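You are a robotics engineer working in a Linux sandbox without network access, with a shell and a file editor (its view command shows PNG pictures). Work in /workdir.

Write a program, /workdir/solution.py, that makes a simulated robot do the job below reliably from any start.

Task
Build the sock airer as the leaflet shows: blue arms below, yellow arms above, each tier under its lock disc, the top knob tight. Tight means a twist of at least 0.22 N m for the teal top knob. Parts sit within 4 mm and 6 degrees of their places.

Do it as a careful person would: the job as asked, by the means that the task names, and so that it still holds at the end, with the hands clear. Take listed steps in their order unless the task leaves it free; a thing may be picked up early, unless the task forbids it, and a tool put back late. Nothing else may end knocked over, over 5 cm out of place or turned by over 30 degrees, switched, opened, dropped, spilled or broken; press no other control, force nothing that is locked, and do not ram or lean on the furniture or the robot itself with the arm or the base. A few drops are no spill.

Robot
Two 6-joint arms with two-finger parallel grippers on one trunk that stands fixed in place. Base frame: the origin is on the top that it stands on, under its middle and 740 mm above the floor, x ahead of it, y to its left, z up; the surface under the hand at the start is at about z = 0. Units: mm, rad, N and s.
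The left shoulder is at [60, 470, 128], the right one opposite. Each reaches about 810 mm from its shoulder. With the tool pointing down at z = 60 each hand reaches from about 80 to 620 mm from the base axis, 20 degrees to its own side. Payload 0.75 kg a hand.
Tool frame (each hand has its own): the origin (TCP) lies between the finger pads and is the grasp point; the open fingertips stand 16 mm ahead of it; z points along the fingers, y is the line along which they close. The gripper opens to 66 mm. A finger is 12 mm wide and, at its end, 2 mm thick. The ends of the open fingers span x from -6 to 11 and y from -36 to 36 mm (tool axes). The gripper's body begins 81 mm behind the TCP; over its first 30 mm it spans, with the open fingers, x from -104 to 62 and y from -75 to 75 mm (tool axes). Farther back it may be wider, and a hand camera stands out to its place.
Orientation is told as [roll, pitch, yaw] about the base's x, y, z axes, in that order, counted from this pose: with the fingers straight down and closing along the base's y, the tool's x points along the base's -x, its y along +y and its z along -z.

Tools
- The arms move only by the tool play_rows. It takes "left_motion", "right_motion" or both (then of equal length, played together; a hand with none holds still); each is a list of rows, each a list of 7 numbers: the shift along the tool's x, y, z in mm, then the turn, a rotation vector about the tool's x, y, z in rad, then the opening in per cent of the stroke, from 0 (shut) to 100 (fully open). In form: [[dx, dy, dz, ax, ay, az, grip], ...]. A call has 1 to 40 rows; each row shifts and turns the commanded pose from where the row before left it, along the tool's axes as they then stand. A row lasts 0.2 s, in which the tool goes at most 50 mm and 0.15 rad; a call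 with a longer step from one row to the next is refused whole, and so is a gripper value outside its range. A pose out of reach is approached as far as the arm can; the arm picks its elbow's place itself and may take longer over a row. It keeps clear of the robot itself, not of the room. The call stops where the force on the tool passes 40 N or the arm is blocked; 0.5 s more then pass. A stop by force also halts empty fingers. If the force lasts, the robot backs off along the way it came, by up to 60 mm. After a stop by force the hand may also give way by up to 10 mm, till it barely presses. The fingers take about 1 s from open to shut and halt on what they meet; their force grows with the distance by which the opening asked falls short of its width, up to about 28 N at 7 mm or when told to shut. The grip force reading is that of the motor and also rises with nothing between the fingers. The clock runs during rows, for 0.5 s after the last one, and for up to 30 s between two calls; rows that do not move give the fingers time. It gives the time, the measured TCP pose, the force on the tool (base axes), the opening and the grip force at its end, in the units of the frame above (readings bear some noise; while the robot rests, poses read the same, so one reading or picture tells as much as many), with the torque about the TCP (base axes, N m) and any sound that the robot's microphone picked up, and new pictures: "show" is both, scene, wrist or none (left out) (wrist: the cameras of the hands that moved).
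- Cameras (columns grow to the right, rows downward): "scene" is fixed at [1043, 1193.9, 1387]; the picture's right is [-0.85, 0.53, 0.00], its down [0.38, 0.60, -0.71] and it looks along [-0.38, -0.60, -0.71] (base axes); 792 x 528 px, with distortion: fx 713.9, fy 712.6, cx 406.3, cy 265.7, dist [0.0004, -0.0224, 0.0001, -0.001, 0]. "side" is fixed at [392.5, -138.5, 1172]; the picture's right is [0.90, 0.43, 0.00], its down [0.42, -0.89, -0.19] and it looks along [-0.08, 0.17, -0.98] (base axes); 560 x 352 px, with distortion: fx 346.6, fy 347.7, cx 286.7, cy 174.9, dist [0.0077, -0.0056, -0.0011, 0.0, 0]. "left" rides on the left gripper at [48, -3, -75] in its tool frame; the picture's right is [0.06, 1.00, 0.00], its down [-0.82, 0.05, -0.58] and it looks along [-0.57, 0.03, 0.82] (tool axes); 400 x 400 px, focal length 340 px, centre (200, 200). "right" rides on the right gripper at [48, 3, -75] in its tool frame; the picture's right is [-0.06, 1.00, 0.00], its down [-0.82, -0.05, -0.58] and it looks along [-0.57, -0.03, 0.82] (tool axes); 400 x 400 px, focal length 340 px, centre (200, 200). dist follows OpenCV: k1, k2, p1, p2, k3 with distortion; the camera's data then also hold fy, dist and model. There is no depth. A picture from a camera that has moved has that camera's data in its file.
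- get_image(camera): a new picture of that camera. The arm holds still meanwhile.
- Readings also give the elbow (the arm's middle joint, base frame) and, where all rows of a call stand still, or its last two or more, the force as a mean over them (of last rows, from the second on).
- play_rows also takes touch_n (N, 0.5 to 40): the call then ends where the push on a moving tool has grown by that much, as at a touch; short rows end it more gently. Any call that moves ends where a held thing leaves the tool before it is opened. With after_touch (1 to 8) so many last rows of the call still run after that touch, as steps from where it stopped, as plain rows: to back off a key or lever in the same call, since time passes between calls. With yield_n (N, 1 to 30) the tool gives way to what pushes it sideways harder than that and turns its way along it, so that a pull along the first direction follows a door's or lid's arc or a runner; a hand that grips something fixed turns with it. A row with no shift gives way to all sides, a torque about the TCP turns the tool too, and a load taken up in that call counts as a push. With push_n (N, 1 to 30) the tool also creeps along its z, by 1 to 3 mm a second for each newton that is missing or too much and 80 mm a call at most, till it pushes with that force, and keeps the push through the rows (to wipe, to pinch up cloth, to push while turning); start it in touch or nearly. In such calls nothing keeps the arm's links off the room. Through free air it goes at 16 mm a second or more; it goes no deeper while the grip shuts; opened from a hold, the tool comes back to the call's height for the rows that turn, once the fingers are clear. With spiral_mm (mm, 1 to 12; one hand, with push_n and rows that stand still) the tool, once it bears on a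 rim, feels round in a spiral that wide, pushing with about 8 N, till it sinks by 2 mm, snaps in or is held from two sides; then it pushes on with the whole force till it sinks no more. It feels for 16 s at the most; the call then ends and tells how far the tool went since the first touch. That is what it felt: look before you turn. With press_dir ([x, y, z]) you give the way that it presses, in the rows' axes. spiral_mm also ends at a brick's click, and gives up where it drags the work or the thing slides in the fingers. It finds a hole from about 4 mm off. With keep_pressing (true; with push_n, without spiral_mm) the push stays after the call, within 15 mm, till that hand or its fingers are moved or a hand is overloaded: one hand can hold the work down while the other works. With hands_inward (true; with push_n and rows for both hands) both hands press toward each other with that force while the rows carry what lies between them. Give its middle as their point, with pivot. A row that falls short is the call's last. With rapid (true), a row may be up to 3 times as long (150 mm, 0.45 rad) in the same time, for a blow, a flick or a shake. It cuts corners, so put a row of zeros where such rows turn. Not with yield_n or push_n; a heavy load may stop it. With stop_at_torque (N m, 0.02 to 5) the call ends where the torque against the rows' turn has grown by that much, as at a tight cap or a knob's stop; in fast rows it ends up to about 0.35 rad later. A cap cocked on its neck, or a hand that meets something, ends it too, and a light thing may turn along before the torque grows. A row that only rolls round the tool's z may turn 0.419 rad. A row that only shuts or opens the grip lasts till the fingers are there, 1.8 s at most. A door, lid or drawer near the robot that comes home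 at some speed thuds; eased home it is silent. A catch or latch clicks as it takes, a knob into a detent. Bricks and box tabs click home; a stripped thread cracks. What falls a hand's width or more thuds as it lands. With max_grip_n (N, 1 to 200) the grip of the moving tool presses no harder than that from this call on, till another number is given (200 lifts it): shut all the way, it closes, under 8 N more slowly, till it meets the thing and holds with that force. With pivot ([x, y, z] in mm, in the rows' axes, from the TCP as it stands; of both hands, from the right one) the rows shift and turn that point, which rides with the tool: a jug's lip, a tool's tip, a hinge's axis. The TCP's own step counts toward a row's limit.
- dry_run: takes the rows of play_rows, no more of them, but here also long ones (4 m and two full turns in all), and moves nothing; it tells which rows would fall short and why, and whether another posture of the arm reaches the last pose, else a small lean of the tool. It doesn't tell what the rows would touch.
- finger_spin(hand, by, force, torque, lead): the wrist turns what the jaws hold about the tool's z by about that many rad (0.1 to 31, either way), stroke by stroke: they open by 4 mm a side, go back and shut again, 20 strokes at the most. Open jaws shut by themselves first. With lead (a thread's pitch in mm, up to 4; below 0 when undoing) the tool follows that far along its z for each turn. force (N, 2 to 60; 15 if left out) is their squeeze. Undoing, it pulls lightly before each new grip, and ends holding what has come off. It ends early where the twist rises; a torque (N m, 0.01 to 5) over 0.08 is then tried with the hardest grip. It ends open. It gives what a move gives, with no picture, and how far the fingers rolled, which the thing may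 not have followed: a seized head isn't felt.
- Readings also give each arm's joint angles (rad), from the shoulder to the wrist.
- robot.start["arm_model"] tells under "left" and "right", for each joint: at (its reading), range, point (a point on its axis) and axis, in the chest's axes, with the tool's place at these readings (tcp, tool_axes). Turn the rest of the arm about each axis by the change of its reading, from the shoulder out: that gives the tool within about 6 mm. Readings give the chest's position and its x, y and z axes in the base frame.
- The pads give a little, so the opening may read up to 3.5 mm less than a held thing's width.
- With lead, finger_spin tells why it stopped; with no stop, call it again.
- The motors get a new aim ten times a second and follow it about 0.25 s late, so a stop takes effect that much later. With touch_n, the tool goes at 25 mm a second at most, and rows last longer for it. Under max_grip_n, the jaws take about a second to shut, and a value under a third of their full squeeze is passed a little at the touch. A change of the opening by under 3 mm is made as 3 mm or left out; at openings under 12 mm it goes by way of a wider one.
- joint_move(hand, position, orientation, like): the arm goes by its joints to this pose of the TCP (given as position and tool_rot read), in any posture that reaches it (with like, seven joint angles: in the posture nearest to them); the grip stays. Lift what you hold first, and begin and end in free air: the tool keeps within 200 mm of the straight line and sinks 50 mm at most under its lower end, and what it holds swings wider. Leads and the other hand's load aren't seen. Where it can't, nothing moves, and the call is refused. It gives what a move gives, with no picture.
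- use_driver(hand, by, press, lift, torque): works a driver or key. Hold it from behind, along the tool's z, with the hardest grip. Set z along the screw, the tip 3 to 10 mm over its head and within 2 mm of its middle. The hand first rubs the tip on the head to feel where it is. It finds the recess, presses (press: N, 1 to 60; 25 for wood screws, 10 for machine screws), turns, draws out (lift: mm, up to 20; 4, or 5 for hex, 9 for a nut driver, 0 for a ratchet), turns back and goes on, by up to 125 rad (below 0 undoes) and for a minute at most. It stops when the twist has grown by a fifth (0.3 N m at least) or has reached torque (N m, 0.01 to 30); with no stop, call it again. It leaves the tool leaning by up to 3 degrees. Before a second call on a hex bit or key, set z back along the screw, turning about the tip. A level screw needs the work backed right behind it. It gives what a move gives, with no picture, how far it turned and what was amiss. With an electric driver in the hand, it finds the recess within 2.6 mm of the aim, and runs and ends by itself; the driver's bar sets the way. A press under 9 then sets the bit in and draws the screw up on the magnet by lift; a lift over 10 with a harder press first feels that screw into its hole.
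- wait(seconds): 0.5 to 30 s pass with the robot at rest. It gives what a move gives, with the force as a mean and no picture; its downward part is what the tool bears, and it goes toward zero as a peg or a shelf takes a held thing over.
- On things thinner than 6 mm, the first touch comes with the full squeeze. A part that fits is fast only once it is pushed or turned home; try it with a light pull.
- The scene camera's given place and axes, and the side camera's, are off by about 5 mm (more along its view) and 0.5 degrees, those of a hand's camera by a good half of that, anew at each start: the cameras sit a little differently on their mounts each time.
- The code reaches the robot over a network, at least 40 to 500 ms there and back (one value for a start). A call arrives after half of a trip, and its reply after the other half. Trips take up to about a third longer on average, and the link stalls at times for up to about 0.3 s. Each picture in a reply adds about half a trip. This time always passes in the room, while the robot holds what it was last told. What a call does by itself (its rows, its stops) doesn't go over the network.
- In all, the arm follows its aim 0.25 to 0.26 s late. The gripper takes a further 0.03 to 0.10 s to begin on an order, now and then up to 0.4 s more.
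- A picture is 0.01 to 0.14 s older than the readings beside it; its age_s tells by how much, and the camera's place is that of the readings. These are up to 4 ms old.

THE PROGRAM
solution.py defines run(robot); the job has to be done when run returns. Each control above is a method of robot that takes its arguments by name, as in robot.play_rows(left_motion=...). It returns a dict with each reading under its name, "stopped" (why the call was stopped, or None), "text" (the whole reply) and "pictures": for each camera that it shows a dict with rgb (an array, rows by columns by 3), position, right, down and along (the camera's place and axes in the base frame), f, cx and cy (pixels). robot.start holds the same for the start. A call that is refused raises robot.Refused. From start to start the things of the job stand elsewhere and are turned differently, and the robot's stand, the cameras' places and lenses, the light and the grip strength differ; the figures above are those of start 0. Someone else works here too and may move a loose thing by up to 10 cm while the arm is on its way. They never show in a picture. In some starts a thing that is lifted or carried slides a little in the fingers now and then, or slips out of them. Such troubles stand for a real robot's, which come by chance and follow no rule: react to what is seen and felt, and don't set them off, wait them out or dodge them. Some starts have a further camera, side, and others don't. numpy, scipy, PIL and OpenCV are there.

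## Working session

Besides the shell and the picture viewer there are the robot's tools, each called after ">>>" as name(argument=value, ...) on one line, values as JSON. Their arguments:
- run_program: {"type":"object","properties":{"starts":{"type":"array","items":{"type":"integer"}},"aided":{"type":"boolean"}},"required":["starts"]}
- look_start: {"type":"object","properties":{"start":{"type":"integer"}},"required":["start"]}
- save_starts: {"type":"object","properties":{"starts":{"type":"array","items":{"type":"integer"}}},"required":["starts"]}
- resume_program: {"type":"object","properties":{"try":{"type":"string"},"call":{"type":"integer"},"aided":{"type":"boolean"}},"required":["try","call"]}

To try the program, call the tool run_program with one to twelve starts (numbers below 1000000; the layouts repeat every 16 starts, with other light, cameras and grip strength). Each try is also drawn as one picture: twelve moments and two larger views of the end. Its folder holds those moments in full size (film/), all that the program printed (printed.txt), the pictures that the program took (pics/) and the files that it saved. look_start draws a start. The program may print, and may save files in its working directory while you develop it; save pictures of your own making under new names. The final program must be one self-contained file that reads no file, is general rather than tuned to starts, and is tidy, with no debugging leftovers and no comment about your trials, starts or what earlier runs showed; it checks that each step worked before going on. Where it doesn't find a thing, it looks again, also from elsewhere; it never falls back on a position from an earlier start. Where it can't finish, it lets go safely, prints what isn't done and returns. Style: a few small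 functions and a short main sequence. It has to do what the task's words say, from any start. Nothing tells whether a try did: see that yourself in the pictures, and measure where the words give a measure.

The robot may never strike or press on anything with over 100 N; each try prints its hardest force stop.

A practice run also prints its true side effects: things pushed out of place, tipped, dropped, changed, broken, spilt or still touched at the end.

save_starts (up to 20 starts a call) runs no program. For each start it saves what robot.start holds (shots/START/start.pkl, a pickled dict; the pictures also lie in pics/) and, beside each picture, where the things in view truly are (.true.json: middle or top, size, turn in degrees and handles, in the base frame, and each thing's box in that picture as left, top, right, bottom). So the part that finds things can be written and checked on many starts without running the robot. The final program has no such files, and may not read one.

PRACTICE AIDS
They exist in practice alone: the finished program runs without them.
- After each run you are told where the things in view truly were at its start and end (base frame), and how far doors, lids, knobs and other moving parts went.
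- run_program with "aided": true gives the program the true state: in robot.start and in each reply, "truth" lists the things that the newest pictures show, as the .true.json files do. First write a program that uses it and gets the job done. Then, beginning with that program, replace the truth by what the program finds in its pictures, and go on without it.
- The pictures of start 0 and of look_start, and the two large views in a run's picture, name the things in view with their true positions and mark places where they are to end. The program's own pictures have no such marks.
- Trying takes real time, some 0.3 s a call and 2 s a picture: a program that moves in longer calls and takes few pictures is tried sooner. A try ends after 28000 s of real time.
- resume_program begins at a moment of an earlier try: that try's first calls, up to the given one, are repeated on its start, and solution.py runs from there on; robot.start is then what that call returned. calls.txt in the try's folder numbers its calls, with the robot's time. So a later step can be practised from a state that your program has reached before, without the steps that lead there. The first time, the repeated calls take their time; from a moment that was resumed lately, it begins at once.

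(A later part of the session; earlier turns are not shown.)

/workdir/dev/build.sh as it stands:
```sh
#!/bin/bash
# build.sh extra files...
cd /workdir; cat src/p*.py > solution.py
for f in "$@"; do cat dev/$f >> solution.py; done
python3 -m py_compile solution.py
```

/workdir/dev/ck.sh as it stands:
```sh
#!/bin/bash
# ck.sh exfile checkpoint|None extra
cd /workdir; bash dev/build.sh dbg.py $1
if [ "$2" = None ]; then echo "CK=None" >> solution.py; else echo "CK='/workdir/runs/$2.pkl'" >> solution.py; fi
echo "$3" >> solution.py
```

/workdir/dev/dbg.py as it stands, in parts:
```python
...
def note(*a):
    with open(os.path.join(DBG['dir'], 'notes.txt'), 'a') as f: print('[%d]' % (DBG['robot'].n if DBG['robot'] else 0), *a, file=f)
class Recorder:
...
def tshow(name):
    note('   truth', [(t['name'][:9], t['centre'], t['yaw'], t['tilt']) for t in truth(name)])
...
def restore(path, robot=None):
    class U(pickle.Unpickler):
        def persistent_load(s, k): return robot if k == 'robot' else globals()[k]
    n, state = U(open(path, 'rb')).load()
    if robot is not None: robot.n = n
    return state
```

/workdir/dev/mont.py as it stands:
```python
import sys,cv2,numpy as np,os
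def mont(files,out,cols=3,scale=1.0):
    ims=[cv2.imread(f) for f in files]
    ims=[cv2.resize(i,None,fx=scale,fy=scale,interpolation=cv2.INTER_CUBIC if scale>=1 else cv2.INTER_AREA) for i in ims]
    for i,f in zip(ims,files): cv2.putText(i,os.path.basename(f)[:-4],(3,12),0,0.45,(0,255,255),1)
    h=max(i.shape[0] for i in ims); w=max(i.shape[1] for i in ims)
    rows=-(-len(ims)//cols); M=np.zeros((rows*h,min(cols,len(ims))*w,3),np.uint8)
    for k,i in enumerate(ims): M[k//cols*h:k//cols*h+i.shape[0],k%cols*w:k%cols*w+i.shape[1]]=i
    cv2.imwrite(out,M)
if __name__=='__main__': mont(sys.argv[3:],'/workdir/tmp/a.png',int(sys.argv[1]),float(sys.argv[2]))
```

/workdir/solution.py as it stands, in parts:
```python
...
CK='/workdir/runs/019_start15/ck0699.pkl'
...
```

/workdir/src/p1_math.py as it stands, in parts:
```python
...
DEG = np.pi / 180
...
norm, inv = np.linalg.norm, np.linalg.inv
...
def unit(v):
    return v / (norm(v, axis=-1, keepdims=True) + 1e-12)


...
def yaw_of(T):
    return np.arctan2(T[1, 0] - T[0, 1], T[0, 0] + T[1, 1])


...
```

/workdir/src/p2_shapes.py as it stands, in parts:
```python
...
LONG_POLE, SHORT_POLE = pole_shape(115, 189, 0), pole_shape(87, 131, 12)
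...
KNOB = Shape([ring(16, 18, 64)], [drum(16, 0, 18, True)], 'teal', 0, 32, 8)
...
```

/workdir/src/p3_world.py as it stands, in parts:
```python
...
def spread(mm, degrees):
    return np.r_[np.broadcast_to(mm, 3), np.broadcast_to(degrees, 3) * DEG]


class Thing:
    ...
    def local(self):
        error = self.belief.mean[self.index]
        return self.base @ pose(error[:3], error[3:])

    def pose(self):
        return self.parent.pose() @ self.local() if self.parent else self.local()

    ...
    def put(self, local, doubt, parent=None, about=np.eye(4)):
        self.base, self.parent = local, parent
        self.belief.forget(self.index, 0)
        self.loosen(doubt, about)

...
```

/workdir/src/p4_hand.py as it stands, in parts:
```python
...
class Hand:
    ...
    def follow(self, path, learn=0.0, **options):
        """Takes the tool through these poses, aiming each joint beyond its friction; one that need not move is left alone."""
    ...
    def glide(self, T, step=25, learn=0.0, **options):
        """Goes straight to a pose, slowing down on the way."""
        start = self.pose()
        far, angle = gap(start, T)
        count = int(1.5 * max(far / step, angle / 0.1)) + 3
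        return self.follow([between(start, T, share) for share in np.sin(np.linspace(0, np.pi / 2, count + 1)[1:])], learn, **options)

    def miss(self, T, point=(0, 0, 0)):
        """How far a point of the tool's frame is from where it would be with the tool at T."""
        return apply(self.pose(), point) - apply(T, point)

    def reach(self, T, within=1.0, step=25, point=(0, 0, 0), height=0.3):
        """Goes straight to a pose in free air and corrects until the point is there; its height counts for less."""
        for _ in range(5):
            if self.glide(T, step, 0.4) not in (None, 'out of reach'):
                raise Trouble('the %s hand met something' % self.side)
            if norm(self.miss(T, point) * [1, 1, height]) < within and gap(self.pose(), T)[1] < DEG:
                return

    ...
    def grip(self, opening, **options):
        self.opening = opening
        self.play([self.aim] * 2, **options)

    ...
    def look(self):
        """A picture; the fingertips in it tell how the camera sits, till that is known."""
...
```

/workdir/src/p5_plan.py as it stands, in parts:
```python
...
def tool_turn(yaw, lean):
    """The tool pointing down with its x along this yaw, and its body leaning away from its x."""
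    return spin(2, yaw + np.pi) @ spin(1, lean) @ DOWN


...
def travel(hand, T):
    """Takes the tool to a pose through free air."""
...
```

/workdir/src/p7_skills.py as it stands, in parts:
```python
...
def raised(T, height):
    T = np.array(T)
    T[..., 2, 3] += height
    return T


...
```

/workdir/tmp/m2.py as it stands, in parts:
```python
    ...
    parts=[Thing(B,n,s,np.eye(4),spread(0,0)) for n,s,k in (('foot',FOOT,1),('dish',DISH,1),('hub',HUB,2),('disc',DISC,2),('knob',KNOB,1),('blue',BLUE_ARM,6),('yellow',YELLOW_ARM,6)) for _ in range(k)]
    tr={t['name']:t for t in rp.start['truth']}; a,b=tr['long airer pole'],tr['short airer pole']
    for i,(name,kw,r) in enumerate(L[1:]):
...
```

View /workdir/runs/021_start15/film.png

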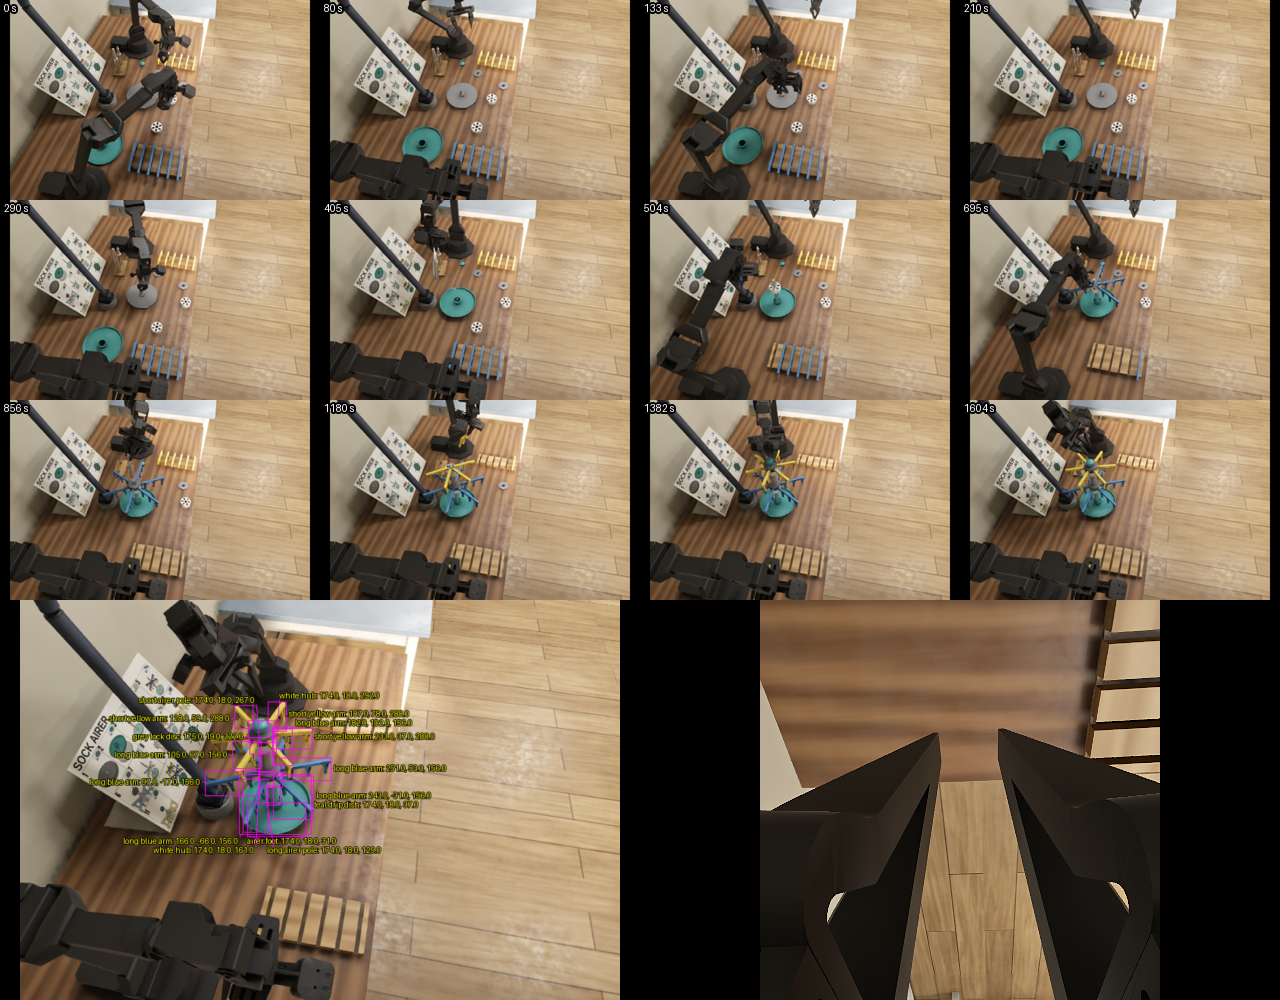

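```bash
cd /workdir && ls runs/021_start15/film runs/021_start15/pics | head -60; python3 - <<'E'
import pickle
L=[]
with open('runs/021_start15/rec.pkl','rb') as f:
    while True:
        try: L.append(pickle.load(f))
        except EOFError: break
for i,(n,kw,r) in enumerate(L):
    t=[x for x in r.get('truth',[]) if 'knob' in x['name']]
    if n=='get_image' or i<2: print(i+699,n,len(r.get('truth',[])),t)
E
```

```text
runs/021_start15/film:
00_0s.png
01_80s.png
02_133s.png
03_210s.png
04_290s.png
05_405s.png
06_504s.png
07_695s.png
08_856s.png
09_1180s.png
10_1382s.png
11_1604s.png

runs/021_start15/pics:
748_left.json
748_left.png
751_left.json
751_left.png
755_left.json
755_left.png
762_left.json
762_left.png
766_left.json
766_left.png
779_left.json
779_left.png
785_left.json
785_left.png
789_left.json
789_left.png
806_left.json
806_left.png
824_left.json
824_left.png
841_left.json
841_left.png
858_left.json
858_left.png
876_left.json
876_left.png
893_left.json
893_left.png
699 start 16 []
700 play_rows 16 []
702 get_image 16 []
706 get_image 16 []
713 get_image 16 []
717 get_image 16 []
730 get_image 16 []
736 get_image 16 []
739 get_image 16 []
756 get_image 16 []
773 get_image 16 []
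790 get_image 16 []
807 get_image 16 []
824 get_image 16 []
841 get_image 16 []
```

```bash
cd /workdir && python3 - <<'E'
import pickle
L=[]
with open('runs/021_start15/rec.pkl','rb') as f:
    while True:
        try: L.append(pickle.load(f))
        except EOFError: break
last=None
for i,(n,kw,r) in enumerate(L):
    T=r.get('truth',[])
    if not T: continue
    s=[(t['name'][:7],t['centre'],t['yaw'],t['tilt']) for t in T if 'arm' not in t['name'] and 'dish' not in t['name']]
    if n=='get_image' or i<2: print(i+699,s)
print(L[0][2]['arm_model']['left']['range'])
E
tail -5 runs/021_start15/calls.txt; sed -n 699,705p runs/021_start15/calls.txt | cut -c1-200; python3 dev/mont.py 3 1.3 runs/021_start15/pics/{779,785,789,806,824,841,858,876,893}_left.png
```

```text
699 [('airer f', [174.0, 18.0, 31.0], 151.0, 0), ('long ai', [174.0, 18.0, 129.0], 31.0, 0), ('white h', [174.0, 18.0, 161.0], -28.0, 0), ('grey lo', [174.0, 17.0, 322.0], -76.0, 0), ('short a', [174.0, 18.0, 267.0], -149.0, 0), ('white h', [174.0, 17.0, 292.0], 152.0, 0)]
700 [('airer f', [174.0, 18.0, 31.0], 151.0, 0), ('long ai', [174.0, 18.0, 129.0], 31.0, 0), ('white h', [174.0, 18.0, 161.0], -28.0, 0), ('grey lo', [174.0, 17.0, 322.0], -76.0, 0), ('short a', [174.0, 18.0, 267.0], -149.0, 0), ('white h', [174.0, 17.0, 292.0], 152.0, 0)]
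702 [('airer f', [174.0, 18.0, 31.0], 151.0, 0), ('long ai', [174.0, 18.0, 129.0], 31.0, 0), ('white h', [174.0, 18.0, 161.0], -28.0, 0), ('grey lo', [174.0, 17.0, 322.0], -76.0, 0), ('short a', [174.0, 18.0, 267.0], -149.0, 0), ('white h', [174.0, 17.0, 292.0], 152.0, 0)]
706 [('airer f', [174.0, 18.0, 31.0], 151.0, 0), ('long ai', [174.0, 18.0, 129.0], 31.0, 0), ('white h', [174.0, 18.0, 161.0], -28.0, 0), ('grey lo', [174.0, 17.0, 322.0], -76.0, 0), ('short a', [174.0, 18.0, 267.0], -149.0, 0), ('white h', [174.0, 17.0, 292.0], 152.0, 0)]
713 [('airer f', [174.0, 18.0, 31.0], 151.0, 0), ('long ai', [174.0, 18.0, 129.0], 31.0, 0), ('white h', [174.0, 18.0, 161.0], -28.0, 0), ('grey lo', [174.0, 17.0, 322.0], -76.0, 0), ('short a', [174.0, 18.0, 267.0], -149.0, 0), ('white h', [174.0, 17.0, 292.0], 152.0, 0)]
717 [('airer f', [174.0, 18.0, 31.0], 151.0, 0), ('long ai', [174.0, 18.0, 129.0], 31.0, 0), ('white h', [174.0, 18.0, 161.0], -28.0, 0), ('grey lo', [174.0, 17.0, 322.0], -76.0, 0), ('short a', [174.0, 18.0, 267.0], -149.0, 0), ('white h', [174.0, 17.0, 292.0], 152.0, 0)]
730 [('airer f', [174.0, 18.0, 31.0], 151.0, 0), ('long ai', [174.0, 18.0, 129.0], 31.0, 0), ('white h', [174.0, 18.0, 161.0], -28.0, 0), ('grey lo', [174.0, 17.0, 322.0], -76.0, 0), ('short a', [174.0, 18.0, 267.0], -149.0, 0), ('white h', [174.0, 17.0, 292.0], 152.0, 0)]
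736 [('airer f', [174.0, 18.0, 31.0], 151.0, 0), ('long ai', [174.0, 18.0, 129.0], 31.0, 0), ('white h', [174.0, 18.0, 161.0], -28.0, 0), ('grey lo', [173.0, 20.0, 321.0], -76.0, 1), ('short a', [173.0, 20.0, 266.0], -149.0, 1), ('white h', [173.0, 20.0, 292.0], 152.0, 1)]
739 [('airer f', [174.0, 18.0, 31.0], 151.0, 0), ('long ai', [174.0, 18.0, 129.0], 30.0, 0), ('white h', [174.0, 18.0, 161.0], -30.0, 0), ('grey lo', [174.0, 17.0, 322.0], -81.0, 0), ('short a', [174.0, 18.0, 267.0], -153.0, 0), ('white h', [174.0, 17.0, 292.0], 147.0, 0)]
756 [('airer f', [174.0, 18.0, 31.0], 151.0, 0), ('long ai', [174.0, 18.0, 129.0], 26.0, 0), ('white h', [174.0, 18.0, 161.0], -34.0, 0), ('grey lo', [175.0, 18.0, 322.0], -89.0, 0), ('short a', [174.0, 18.0, 267.0], -158.0, 0), ('white h', [174.0, 18.0, 292.0], 139.0, 0)]
773 [('airer f', [174.0, 18.0, 31.0], 151.0, 0), ('long ai', [174.0, 18.0, 129.0], 26.0, 0), ('white h', [174.0, 18.0, 161.0], -35.0, 0), ('grey lo', [175.0, 18.0, 322.0], -91.0, 0), ('short a', [174.0, 18.0, 267.0], -159.0, 0), ('white h', [174.0, 18.0, 292.0], 138.0, 0)]
790 [('airer f', [174.0, 18.0, 31.0], 151.0, 0), ('long ai', [174.0, 18.0, 129.0], 26.0, 0), ('white h', [174.0, 18.0, 161.0], -35.0, 0), ('grey lo', [175.0, 18.0, 322.0], -91.0, 0), ('short a', [174.0, 18.0, 267.0], -159.0, 0), ('white h', [174.0, 18.0, 292.0], 138.0, 0)]
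807 [('airer f', [174.0, 18.0, 31.0], 151.0, 0), ('long ai', [174.0, 18.0, 129.0], 26.0, 0), ('white h', [174.0, 18.0, 161.0], -35.0, 0), ('grey lo', [175.0, 18.0, 322.0], -90.0, 0), ('short a', [174.0, 18.0, 267.0], -158.0, 0), ('white h', [174.0, 18.0, 292.0], 138.0, 0)]
824 [('airer f', [174.0, 18.0, 31.0], 151.0, 0), ('long ai', [174.0, 18.0, 129.0], 27.0, 0), ('white h', [174.0, 18.0, 161.0], -35.0, 0), ('grey lo', [175.0, 18.0, 322.0], -89.0, 0), ('short a', [174.0, 18.0, 267.0], -158.0, 0), ('white h', [174.0, 18.0, 292.0], 139.0, 0)]
841 [('airer f', [174.0, 18.0, 31.0], 151.0, 0), ('long ai', [174.0, 18.0, 129.0], 27.0, 0), ('white h', [174.0, 18.0, 161.0], -35.0, 0), ('grey lo', [175.0, 19.0, 322.0], -90.0, 0), ('short a', [174.0, 18.0, 267.0], -157.0, 0), ('white h', [174.0, 18.0, 292.0], 138.0, 0)]
[[-3.05433, 3.05433], [-1.81514, 1.22173], [0.0, 0.0], [0.03491, 3.10669], [-3.05433, 3.05433], [-1.8326, 2.19911], [-3.05433, 3.05433]]
837 1598.6 s play_rows
838 1599.8 s play_rows
839 1601.5 s play_rows
840 1603.7 s play_rows
841 1603.8 s get_image
699 1320.3 s get_image
700 1327.3 s play_rows
701 1330.3 s play_rows
702 1330.4 s get_image
703 1332.0 s play_rows
704 1333.2 s play_rows
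705 1334.4 s play_rows
```

View /workdir/tmp/a.png

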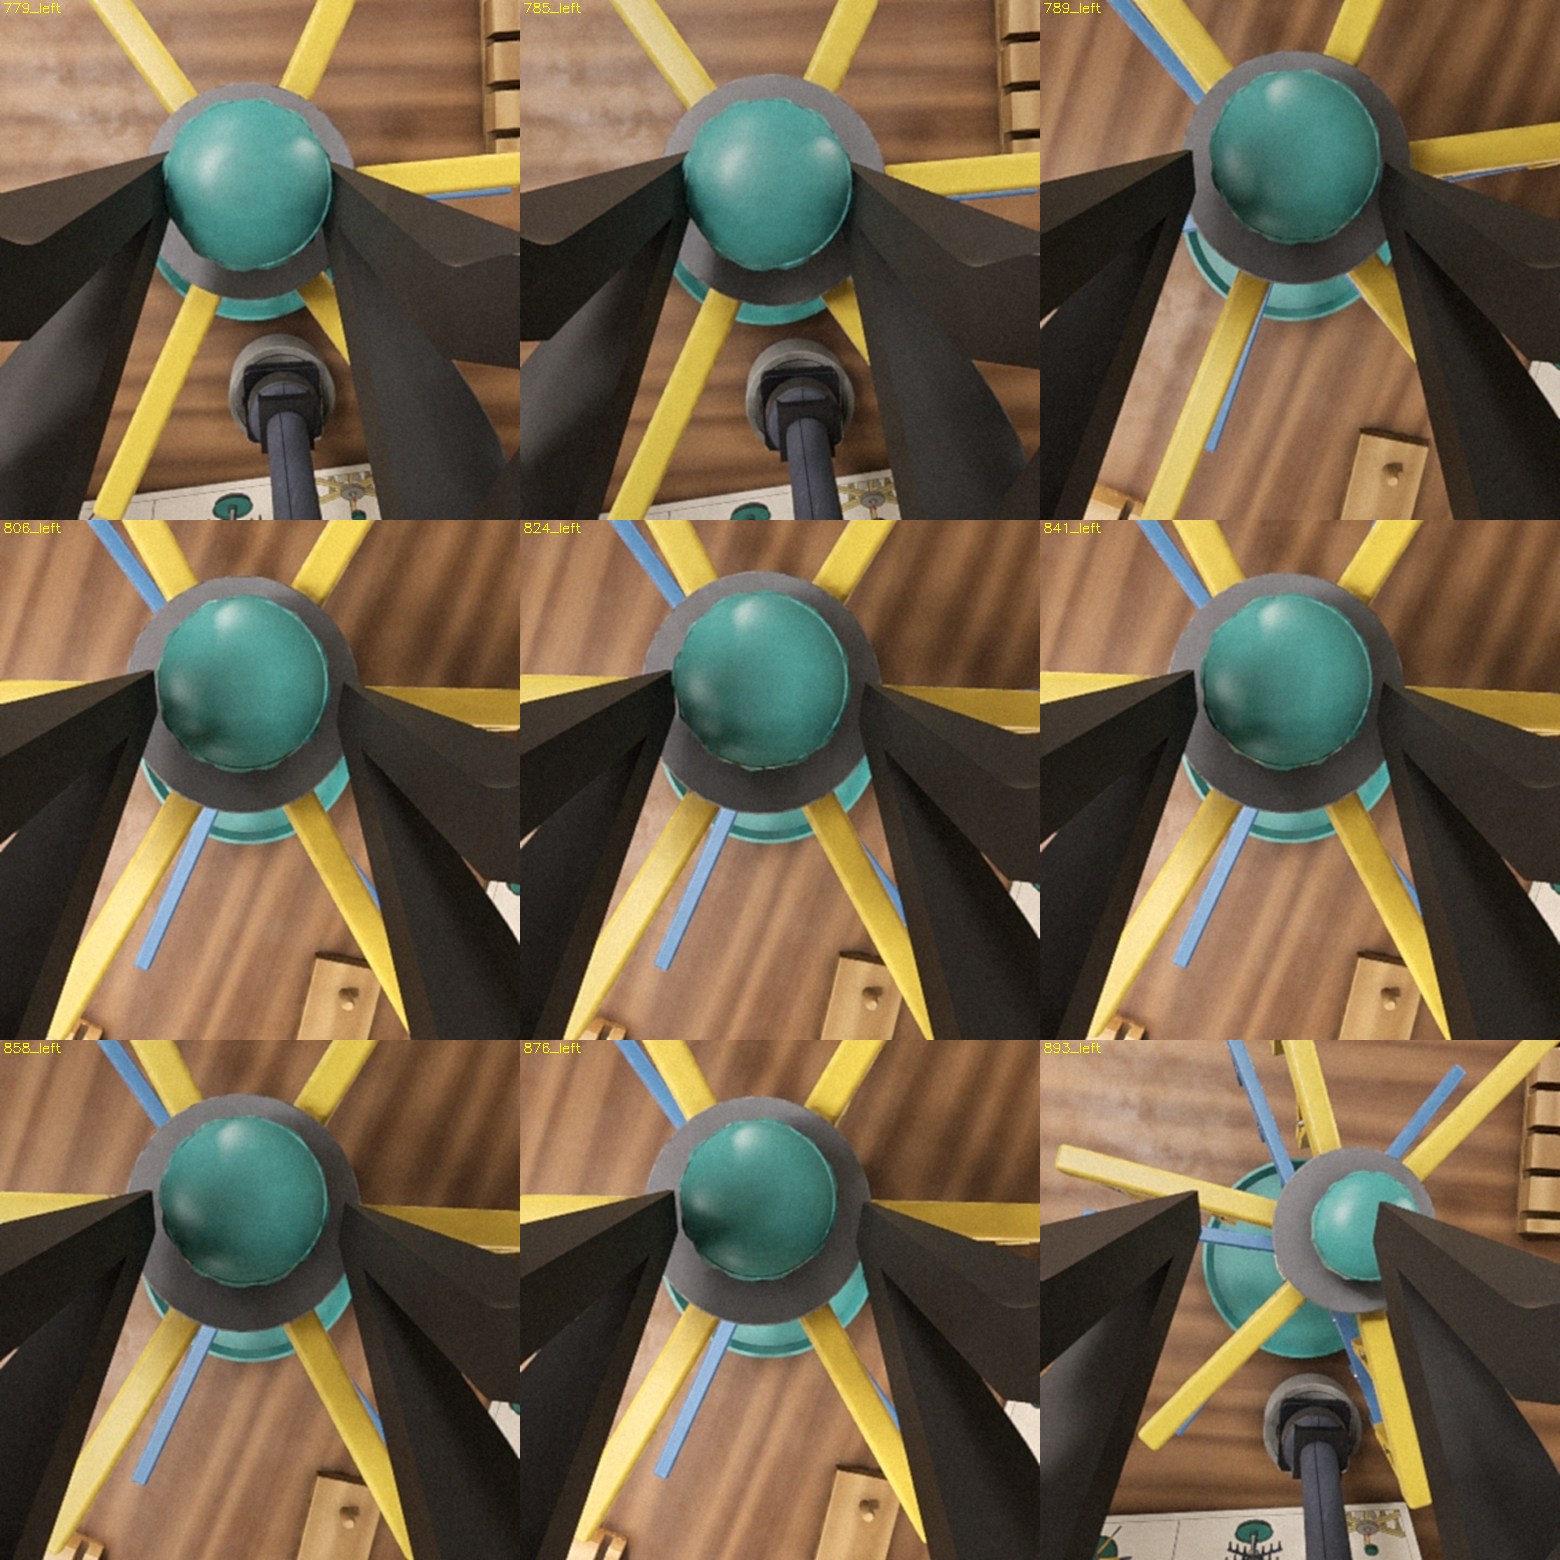

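```bash
cd /workdir && cat > dev/ex14.py <<'E'

def run(robot):
    robot=Recorder(robot)
    hands,kit,seat=restore(CK,robot)
    hand,eye=hands; knob,short=kit[KNOB][0],kit[SHORT_POLE][0]
    goal=short.pose()@seat; back=inv(knob.local()); tip=knob.local()[:3,3]
    p=goal[:3,3]; d=unit((p-eye.links.shoulder)*[1,1,0])
    T=pose(turn=tool_turn(np.arctan2(d[1],d[0]),112*DEG)); T[:3,3]=p-235*d+4*Z-T[:3,:3]@eye.camera.local()[:3,3]
    hand.parked=True; eye.opening=66; travel(eye,T); hand.parked=False
    def side():
        v=eye.look(); cv2.imwrite('s%04d.png'%robot.n,v.rgb[...,::-1]); tshow('knob'); tshow('short airer'); tshow('hub')
    side()
    for level in (12,9,6,3,1):
        hand.reach(raised(goal,level)@back,1.0,4,tip) if level>8 else hand.glide(raised(goal,level)@back,4)
        m=hand.miss(goal@back,tip); note(level,m,hand.force)
        if m[2]>level+3.5: break
    side()
    knob.put(seat@pose(4*Z),spread([.5,.5,2],.5),short); hand.held=None
    def at(a,z): return raised(goal,z)@pose(turn=a*DEG*Z)@back
    stops=0
    for k in range(N):
        z=max(2.5-k*0.4,0.5)
        st=hand.follow([at(a,z) for a in np.linspace(0,-70,15)],0.4,stop_at_torque=0.25)
        P=hand.pose(); note('stroke',k,st,hand.miss(goal@back,tip),'yaw',yaw_of(inv(goal)@P@inv(back))/DEG,'F',hand.force,'T',hand.torque,hand.torque@P[:3,2],hand.width)
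        a0=yaw_of(inv(goal)@P@inv(back))/DEG
        stops+=bool(st)
        hand.grip(42)
        if k%2==0 or st: side()
        if stops>=2: break
        hand.follow([at(a,z+0.5) for a in np.linspace(a0,0,8)],0.5); note('   back',hand.miss(goal@back,tip))
        hand.grip(0)
    hand.glide(raised(hand.pose(),40),12); side()
E
bash dev/ck.sh ex14.py 021_start15/ck0730 N=36
```

```text
(no output)
```

>>> resume_program(try="021_start15", call=730, aided=true)

```text
start 15: the program ran to its end; ended at 1752 s after 172 calls; force stops 0; side effects: none; picture: runs/022_start15/film.png
truly, at the start (base frame, mm): airer foot middle [184.0, 75.0, 31.0], turned 93.0 degrees; teal drip dish middle [62.0, -250.0, 15.0], turned 86.0 degrees; long airer pole middle [-2.0, 226.0, 111.0], turned 97.0 degrees; white hub middle [309.0, -110.0, 12.0], turned -90.0 degrees; long blue arm middle [453.0, -289.0, 33.0], turned 90.0 degrees; long blue arm middle [409.0, -290.0, 33.0], turned 90.0 degrees; long blue arm middle [365.0, -290.0, 33.0], turned 90.0 degrees; long blue arm middle [321.0, -290.0, 33.0], turned 90.0 degrees; long blue arm middle [277.0, -290.0, 33.0], turned 90.0 degrees; long blue arm middle [233.0, -291.0, 33.0], turned 90.0 degrees; grey lock disc middle [409.0, 196.0, 5.0], turned -140.0 degrees; short airer pole middle [-10.0, 295.0, 88.0], turned 97.0 degrees; white hub middle [356.0, 82.0, 12.0], turned -85.0 degrees; short yellow arm middle [453.0, 358.0, 33.0], turned 87.0 degrees; short yellow arm middle [409.0, 360.0, 33.0], turned 87.0 degrees; short yellow arm middle [365.0, 362.0, 33.0], turned 87.0 degrees
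truly, at the end (base frame, mm): airer foot middle [174.0, 18.0, 31.0], turned 151.0 degrees; teal drip dish middle [174.0, 18.0, 37.0], turned -48.0 degrees; long airer pole middle [174.0, 18.0, 129.0], turned 26.0 degrees; white hub middle [174.0, 18.0, 161.0], turned -37.0 degrees; long blue arm middle [163.0, -66.0, 156.0], turned -97.0 degrees; long blue arm middle [96.0, -14.0, 156.0], turned -157.0 degrees; long blue arm middle [241.0, -34.0, 156.0], turned -37.0 degrees; long blue arm middle [107.0, 70.0, 156.0], turned 143.0 degrees; long blue arm middle [252.0, 50.0, 156.0], turned 23.0 degrees; long blue arm middle [185.0, 102.0, 156.0], turned 83.0 degrees; grey lock disc middle [174.0, 19.0, 321.0], turned -96.0 degrees; short airer pole middle [174.0, 18.0, 267.0], turned -159.0 degrees; white hub middle [174.0, 18.0, 292.0], turned 137.0 degrees; short yellow arm middle [188.0, 79.0, 289.0], turned 77.0 degrees; short yellow arm middle [129.0, 60.0, 289.0], turned 137.0 degrees; short yellow arm middle [234.0, 36.0, 290.0], turned 17.0 degrees
```

```bash
cd /workdir && cut -c1-250 runs/022_start15/notes.txt | grep -v "truth \[\]" | head -150; ls runs/022_start15/s0*
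```

```text
[732]    >> ['right hand out of reach, approached as far as the arm can: row 5 (row 5: joint 4 at its end (1 is at the shoulder); short by 8.0 mm and 0.035 rad)']
[733]    truth [('short air', [174.0, 18.0, 267.0], -149.0, 0)]
[733]    truth [('white hub', [174.0, 18.0, 161.0], -28.0, 0), ('white hub', [174.0, 17.0, 292.0], 152.0, 0)]
[737] 12 [ 0.21  0.81 12.09] [-0.4 -2.  -0.8]
[740] 9 [0.61 0.49 9.77] [-0.1  6.8 -5.1]
[741] 6 [0.9  3.04 5.43] [-1.  -6.3  7.9]
[742] 3 [0.27 3.29 5.33] [-0.3 -6.1  8.4]
[743] 1 [1.38 3.08 4.93] [0.5 4.1 8.7]
[744]    truth [('short air', [175.0, 20.0, 266.0], -149.0, 1)]
[744]    truth [('white hub', [174.0, 19.0, 161.0], -28.0, 1), ('white hub', [175.0, 20.0, 292.0], 151.0, 1)]
[745] stroke 0 None [-0.53  1.58  5.1 ] yaw -67.32006814423568 F [ 0.5 -4.   6.5] T [0.02 0.03 0.01] -0.02021656191037493 32.4
[747]    truth [('short air', [174.0, 18.0, 267.0], -153.0, 0)]
[747]    truth [('white hub', [174.0, 18.0, 161.0], -30.0, 0), ('white hub', [174.0, 18.0, 292.0], 147.0, 0)]
[748]    back [-3.37  1.01  3.29]
[750] stroke 1 None [-1.92  1.7   3.74] yaw -66.51752043443172 F [ 0.2 -5.   5.3] T [0.04 0.03 0.03] -0.03439328925247596 32.1
[752]    back [-3.51  0.6   2.88]
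[754] stroke 2 None [-1.36  2.66  3.5 ] yaw -66.85566125139296 F [ 1.3 -4.1  3.9] T [ 0.13 -0.04  0.02] 0.02097911727596472 31.2
[756]    truth [('short air', [174.0, 18.0, 267.0], -157.0, 0)]
[756]    truth [('white hub', [174.0, 18.0, 161.0], -33.0, 0), ('white hub', [174.0, 18.0, 292.0], 143.0, 0)]
[757]    back [-2.54  2.13  2.89]
[759] stroke 3 None [-1.68  2.24  3.34] yaw -66.58649252569462 F [ 0.5 -4.4  3.6] T [-0.06  0.03  0.03] -0.04907587566788182 32.7
[761]    back [-3.09  1.87  3.19]
[763] stroke 4 None [-1.81  2.59  3.88] yaw -66.64023479984886 F [ 1.5 -3.7  5.4] T [0.16 0.06 0.03] -0.03166176269105227 30.6
[765]    truth [('short air', [174.0, 18.0, 267.0], -158.0, 0)]
[765]    truth [('white hub', [174.0, 18.0, 161.0], -34.0, 0), ('white hub', [174.0, 18.0, 292.0], 142.0, 0)]
[766]    back [-2.89  2.23  2.18]
[768] stroke 5 None [-1.44  3.07  3.19] yaw -66.7372312414392 F [ 0.7 -4.5  4.3] T [0.15 0.05 0.04] -0.03659260794304717 33.0
[770]    back [-3.31  2.74  1.58]
[772] stroke 6 None [-1.16  3.96  2.82] yaw -66.8456888313919 F [ 0.6 -4.7  4.5] T [0.19 0.04 0.08] -0.06064346127821233 30.6
[774]    truth [('short air', [174.0, 18.0, 267.0], -159.0, 0)]
[774]    truth [('white hub', [174.0, 18.0, 161.0], -34.0, 0), ('white hub', [174.0, 18.0, 292.0], 142.0, 0)]
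[775]    back [-2.64  1.97  2.18]
[777] stroke 7 None [-1.43  2.87  2.81] yaw -66.5832560151722 F [ 0.9 -4.1  2.9] T [0.15 0.02 0.04] -0.021933037619531342 32.7
[779]    back [-2.69  2.77  2.49]
[781] stroke 8 None [-1.1   3.42  3.43] yaw -66.54666624211262 F [ 1.2 -5.9  4.7] T [-0.01 -0.03  0.07] -0.04770330429943459 30.6
[783]    truth [('short air', [174.0, 18.0, 267.0], -159.0, 0)]
[783]    truth [('white hub', [174.0, 18.0, 161.0], -35.0, 0), ('white hub', [174.0, 18.0, 292.0], 141.0, 0)]
[784]    back [-3.49  2.48  2.89]
[786] stroke 9 None [-1.36  3.9   2.89] yaw -66.74055421950352 F [ 2.1 -4.9  3.2] T [0.18 0.02 0.09] -0.06109135144673523 32.7
[788]    back [-2.94  3.3   2.18]
[790] stroke 10 None [-0.79  3.65  3.16] yaw -66.93206118290324 F [ 1.2 -4.   1.8] T [ 0.08 -0.09  0.07] -0.0061412628150657985 30.9
[792]    truth [('short air', [174.0, 18.0, 267.0], -159.0, 0)]
[792]    truth [('white hub', [174.0, 18.0, 161.0], -35.0, 0), ('white hub', [174.0, 18.0, 292.0], 141.0, 0)]
[793]    back [-3.15  3.33  2.89]
[795] stroke 11 None [-1.13  4.23  4.02] yaw -66.84804082377218 F [ 1.7 -3.9  3.7] T [ 0.16 -0.1   0.06] 0.02021827848954708 32.7
[797]    back [-2.98  3.16  3.39]
[799] stroke 12 None [-0.91  4.55  3.96] yaw -66.99925295971515 F [ 1.8 -3.4  2.1] T [ 0.01 -0.14  0.06] 0.01607838533546528 30.6
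[801]    truth [('short air', [174.0, 18.0, 267.0], -159.0, 0)]
[801]    truth [('white hub', [174.0, 18.0, 161.0], -35.0, 0), ('white hub', [174.0, 18.0, 292.0], 139.0, 0)]
[802]    back [-4.02  3.77  3.7 ]
[804] stroke 13 None [-0.94  3.95  4.35] yaw -67.26954027739176 F [ 1.  -4.6  4.4] T [ 0.18 -0.08  0.07] 0.0035936746151262215 32.7
[806]    back [-2.43  3.32  3.7 ]
[808] stroke 14 None [-1.54  4.07  4.78] yaw -66.83564757796788 F [ 0.4 -1.4  1. ] T [-0.15 -0.08  0.06] -0.03559585349834996 30.6
[810]    truth [('short air', [174.0, 18.0, 267.0], -159.0, 0)]
[810]    truth [('white hub', [174.0, 18.0, 161.0], -35.0, 0), ('white hub', [174.0, 18.0, 292.0], 138.0, 0)]
[811]    back [-3.01  4.07  3.3 ]
[813] stroke 15 None [-0.6   5.13  3.89] yaw -67.07844255804923 F [ 1.3 -5.1  3.4] T [ 0.11 -0.25  0.03] 0.10922003359659854 33.0
[815]    back [-2.66  4.02  3.5 ]
[817] stroke 16 None [-0.47  4.17  4.11] yaw -67.15149378947162 F [ 1.1 -3.5  3.9] T [ 0.25 -0.06  0.07] 0.004779424006422513 30.6
[819]    truth [('short air', [174.0, 18.0, 267.0], -158.0, 0)]
[819]    truth [('white hub', [174.0, 18.0, 161.0], -36.0, 0), ('white hub', [174.0, 18.0, 292.0], 138.0, 0)]
[820]    back [-3.03  4.35  4.21]
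[822] stroke 17 None [-0.78  5.13  4.65] yaw -67.08925771778766 F [ 0.7 -4.4  3.7] T [ 0.2  -0.12  0.05] 0.043803095916743355 32.7
[824]    back [-2.64  4.88  3.  ]
[826] stroke 18 None [-0.37  5.5   3.6 ] yaw -67.03742332381552 F [ 1.9 -5.   4.1] T [ 0.07 -0.15  0.06] 0.030071482295871064 30.6
[828]    truth [('short air', [174.0, 18.0, 267.0], -158.0, 0)]
[828]    truth [('white hub', [174.0, 18.0, 161.0], -35.0, 0), ('white hub', [174.0, 18.0, 292.0], 138.0, 0)]
[829]    back [-3.79  4.08  3.6 ]
[831] stroke 19 None [-1.13  5.13  4.44] yaw -66.78932067563159 F [ 0.  -3.9  3.2] T [ 0.1  -0.07  0.06] -0.003634073189630813 32.7
[833]    back [-2.83  5.58  4.31]
[835] stroke 20 None [-0.34  5.81  4.77] yaw -66.84823616105778 F [ 0.4 -3.4  4.5] T [ 0.   -0.21  0.06] 0.048342294207096424 30.9
[837]    truth [('short air', [174.0, 18.0, 267.0], -158.0, 0)]
[837]    truth [('white hub', [174.0, 18.0, 161.0], -35.0, 0), ('white hub', [174.0, 18.0, 292.0], 138.0, 0)]
[838]    back [-2.69  4.62  4.01]
[840] stroke 21 None [-0.06  5.96  4.33] yaw -67.03507818072273 F [ 1.3 -3.7  2.8] T [ 0.01 -0.14  0.01] 0.06004701828976121 32.7
[842]    back [-2.6   4.52  3.7 ]
[844] stroke 22 None [-1.51  6.6   4.66] yaw -66.8359177953918 F [ 2.  -5.7  3.5] T [ 0.14 -0.03  0.05] -0.00779775882104548 30.9
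[846]    truth [('short air', [174.0, 18.0, 267.0], -157.0, 0)]
[846]    truth [('white hub', [174.0, 18.0, 161.0], -35.0, 0), ('white hub', [174.0, 18.0, 292.0], 139.0, 0)]
[847]    back [-3.84  5.72  3.2 ]
[849] stroke 23 None [-0.47  6.95  3.87] yaw -66.90642732985575 F [ 1.3 -5.4  2.6] T [ 0.09 -0.14  0.05] 0.036448539266965965 32.7
[851]    back [-3.04  5.42  4.31]
[853] stroke 24 None [-1.43  6.49  5.37] yaw -66.72941332003745 F [ 1.2 -4.1  3.6] T [-0.05 -0.07  0.  ] 0.026004460899409398 30.9
[855]    truth [('short air', [174.0, 18.0, 267.0], -157.0, 0)]
[855]    truth [('white hub', [174.0, 18.0, 161.0], -35.0, 0), ('white hub', [174.0, 18.0, 292.0], 139.0, 0)]
[856]    back [-2.8  5.   3.8]
[858] stroke 25 None [-0.25  6.46  4.15] yaw -66.9674508771556 F [ 1.4 -4.8  3.6] T [ 0.07 -0.13  0.08] 0.002760518479404503 32.7
[860]    back [-2.84  6.5   3.91]
[862] stroke 26 None [-0.22  6.79  4.29] yaw -66.95060827666721 F [ 1.2 -4.7  2.3] T [ 0.11 -0.16  0.06] 0.04106148146358245 30.9
[864]    truth [('short air', [174.0, 18.0, 267.0], -157.0, 0)]
[864]    truth [('white hub', [174.0, 18.0, 161.0], -35.0, 0), ('white hub', [174.0, 18.0, 292.0], 140.0, 0)]
[865]    back [-3.41  6.75  4.11]
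[867] stroke 27 None [-0.17  6.81  4.6 ] yaw -67.019838732722 F [ 0.9 -5.5  3.1] T [ 0.05 -0.16  0.06] 0.03175986530876088 32.7
[869]    back [-3.06  6.    4.62]
[871] stroke 28 None [-0.34  7.36  5.11] yaw -66.81095007274747 F [ 1.5 -4.7  1.9] T [ 0.03 -0.13  0.04] 0.03219135479555035 30.6
[873]    truth [('short air', [174.0, 18.0, 267.0], -157.0, 0)]
[873]    truth [('white hub', [174.0, 18.0, 161.0], -35.0, 0), ('white hub', [174.0, 18.0, 292.0], 139.0, 0)]
[874]    back [-2.26  6.04  4.01]
[876] stroke 29 None [0.01 7.71 4.71] yaw -66.90909586620563 F [ 2.2 -4.9  3.5] T [ 0.1  -0.13  0.07] 0.01592449826172486 32.7
[878]    back [-3.24  6.2   4.52]
[880] stroke 30 None [-1.15  8.37  5.12] yaw -66.89392413783462 F [ 1.5 -5.   2.7] T [0.19 0.01 0.07] -0.03706803860666562 30.9
[882]    truth [('short air', [174.0, 18.0, 267.0], -157.0, 0)]
[882]    truth [('white hub', [174.0, 18.0, 161.0], -35.0, 0), ('white hub', [174.0, 18.0, 293.0], 139.0, 0)]
[883]    back [-3.6   7.12  4.22]
[885] stroke 31 None [0.39 8.54 4.85] yaw -66.45127561132003 F [ 1.3 -5.9  1.7] T [ 0.04 -0.14  0.13] -0.040193100444450104 32.7
[887]    back [-3.15  6.74  3.91]
[889]    >> ['stopped in row 8 (left hand): the torque grew by the amount asked; the commanded pose is now the measured one']
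[889] stroke 32 stopped in row 8 (left hand): the torque grew by the amount asked; the commanded pose is now the measured one [-1.49  7.66  4.93] yaw -26.13742737793776 F [-0.7  2.4 -0.5] T [ 0.04 -0.12  0.06] -0.0014719254211660291 30.6
[891]    truth [('short air', [174.0, 19.0, 267.0], -157.0, 0)]
[891]    truth [('white hub', [174.0, 18.0, 161.0], -36.0, 0), ('white hub', [174.0, 19.0, 293.0], 139.0, 0)]
[892]    back [ 1.04 -0.78  7.95]
[894] stroke 33 None [1.83 0.65 8.69] yaw -64.45947179033159 F [ 1.7 -6.   2.7] T [ 0.04 -0.04  0.53] -0.43016300148695924 30.6
[896]    back [-0.81 -0.09  8.95]
[898]    >> ['stopped in row 6 (left hand): the torque grew by the amount asked; the commanded pose is now the measured one']
[898] stroke 34 stopped in row 6 (left hand): the torque grew by the amount asked; the commanded pose is now the measured one [0.07 1.32 9.31] yaw -12.279985922122565 F [ 1.   2.8 -0.5] T [-0.15  0.01  0.02] -0.08991724828715057 30.6
[900]    truth [('short air', [174.0, 18.0, 267.0], -159.0, 0)]
[900]    truth [('white hub', [174.0, 18.0, 161.0], -37.0, 0), ('white hub', [174.0, 18.0, 292.0], 137.0, 0)]
[902]    truth [('short air', [174.0, 18.0, 267.0], -159.0, 0)]
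[902]    truth [('white hub', [174.0, 18.0, 161.0], -37.0, 0), ('white hub', [174.0, 18.0, 292.0], 137.0, 0)]
runs/022_start15/s0733.png
runs/022_start15/s0744.png
runs/022_start15/s0747.png
runs/022_start15/s0756.png
runs/022_start15/s0765.png
runs/022_start15/s0774.png
runs/022_start15/s0783.png
runs/022_start15/s0792.png
runs/022_start15/s0801.png
runs/022_start15/s0810.png
runs/022_start15/s0819.png
runs/022_start15/s0828.png
runs/022_start15/s0837.png
runs/022_start15/s0846.png
runs/022_start15/s0855.png
runs/022_start15/s0864.png
runs/022_start15/s0873.png
runs/022_start15/s0882.png
runs/022_start15/s0891.png
runs/022_start15/s0900.png
runs/022_start15/s0902.png
```

```bash
cd /workdir && python3 dev/mont.py 2 1.5 runs/022_start15/s0{733,902}.png && cp tmp/a.png tmp/b.png; cat dev/crop.py; python3 dev/crop.py 300 5 $(for n in 744 747 765 783 801 819 837 855 873 882 891 900 902; do echo runs/022_start15/s0$n.png:200,130,50; done)
```

```text
import sys,cv2,numpy as np
# usage: size cols file:cx,cy,half ...
S=int(sys.argv[1]); cols=int(sys.argv[2]); ims=[]
for a in sys.argv[3:]:
    f,b=a.split(':'); cx,cy,h=map(int,b.split(','))
    im=cv2.imread(f); k=S/(2*h)
    M=np.array([[k,0,-(cx-h)*k+(k-1)/2],[0,k,-(cy-h)*k+(k-1)/2]])
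    ims.append(cv2.warpAffine(im,M,(S,S),flags=cv2.INTER_CUBIC))
while len(ims)%cols: ims.append(np.zeros_like(ims[0]))
cv2.imwrite('/workdir/tmp/a.png',np.vstack([np.hstack(ims[i:i+cols]) for i in range(0,len(ims),cols)]))
```

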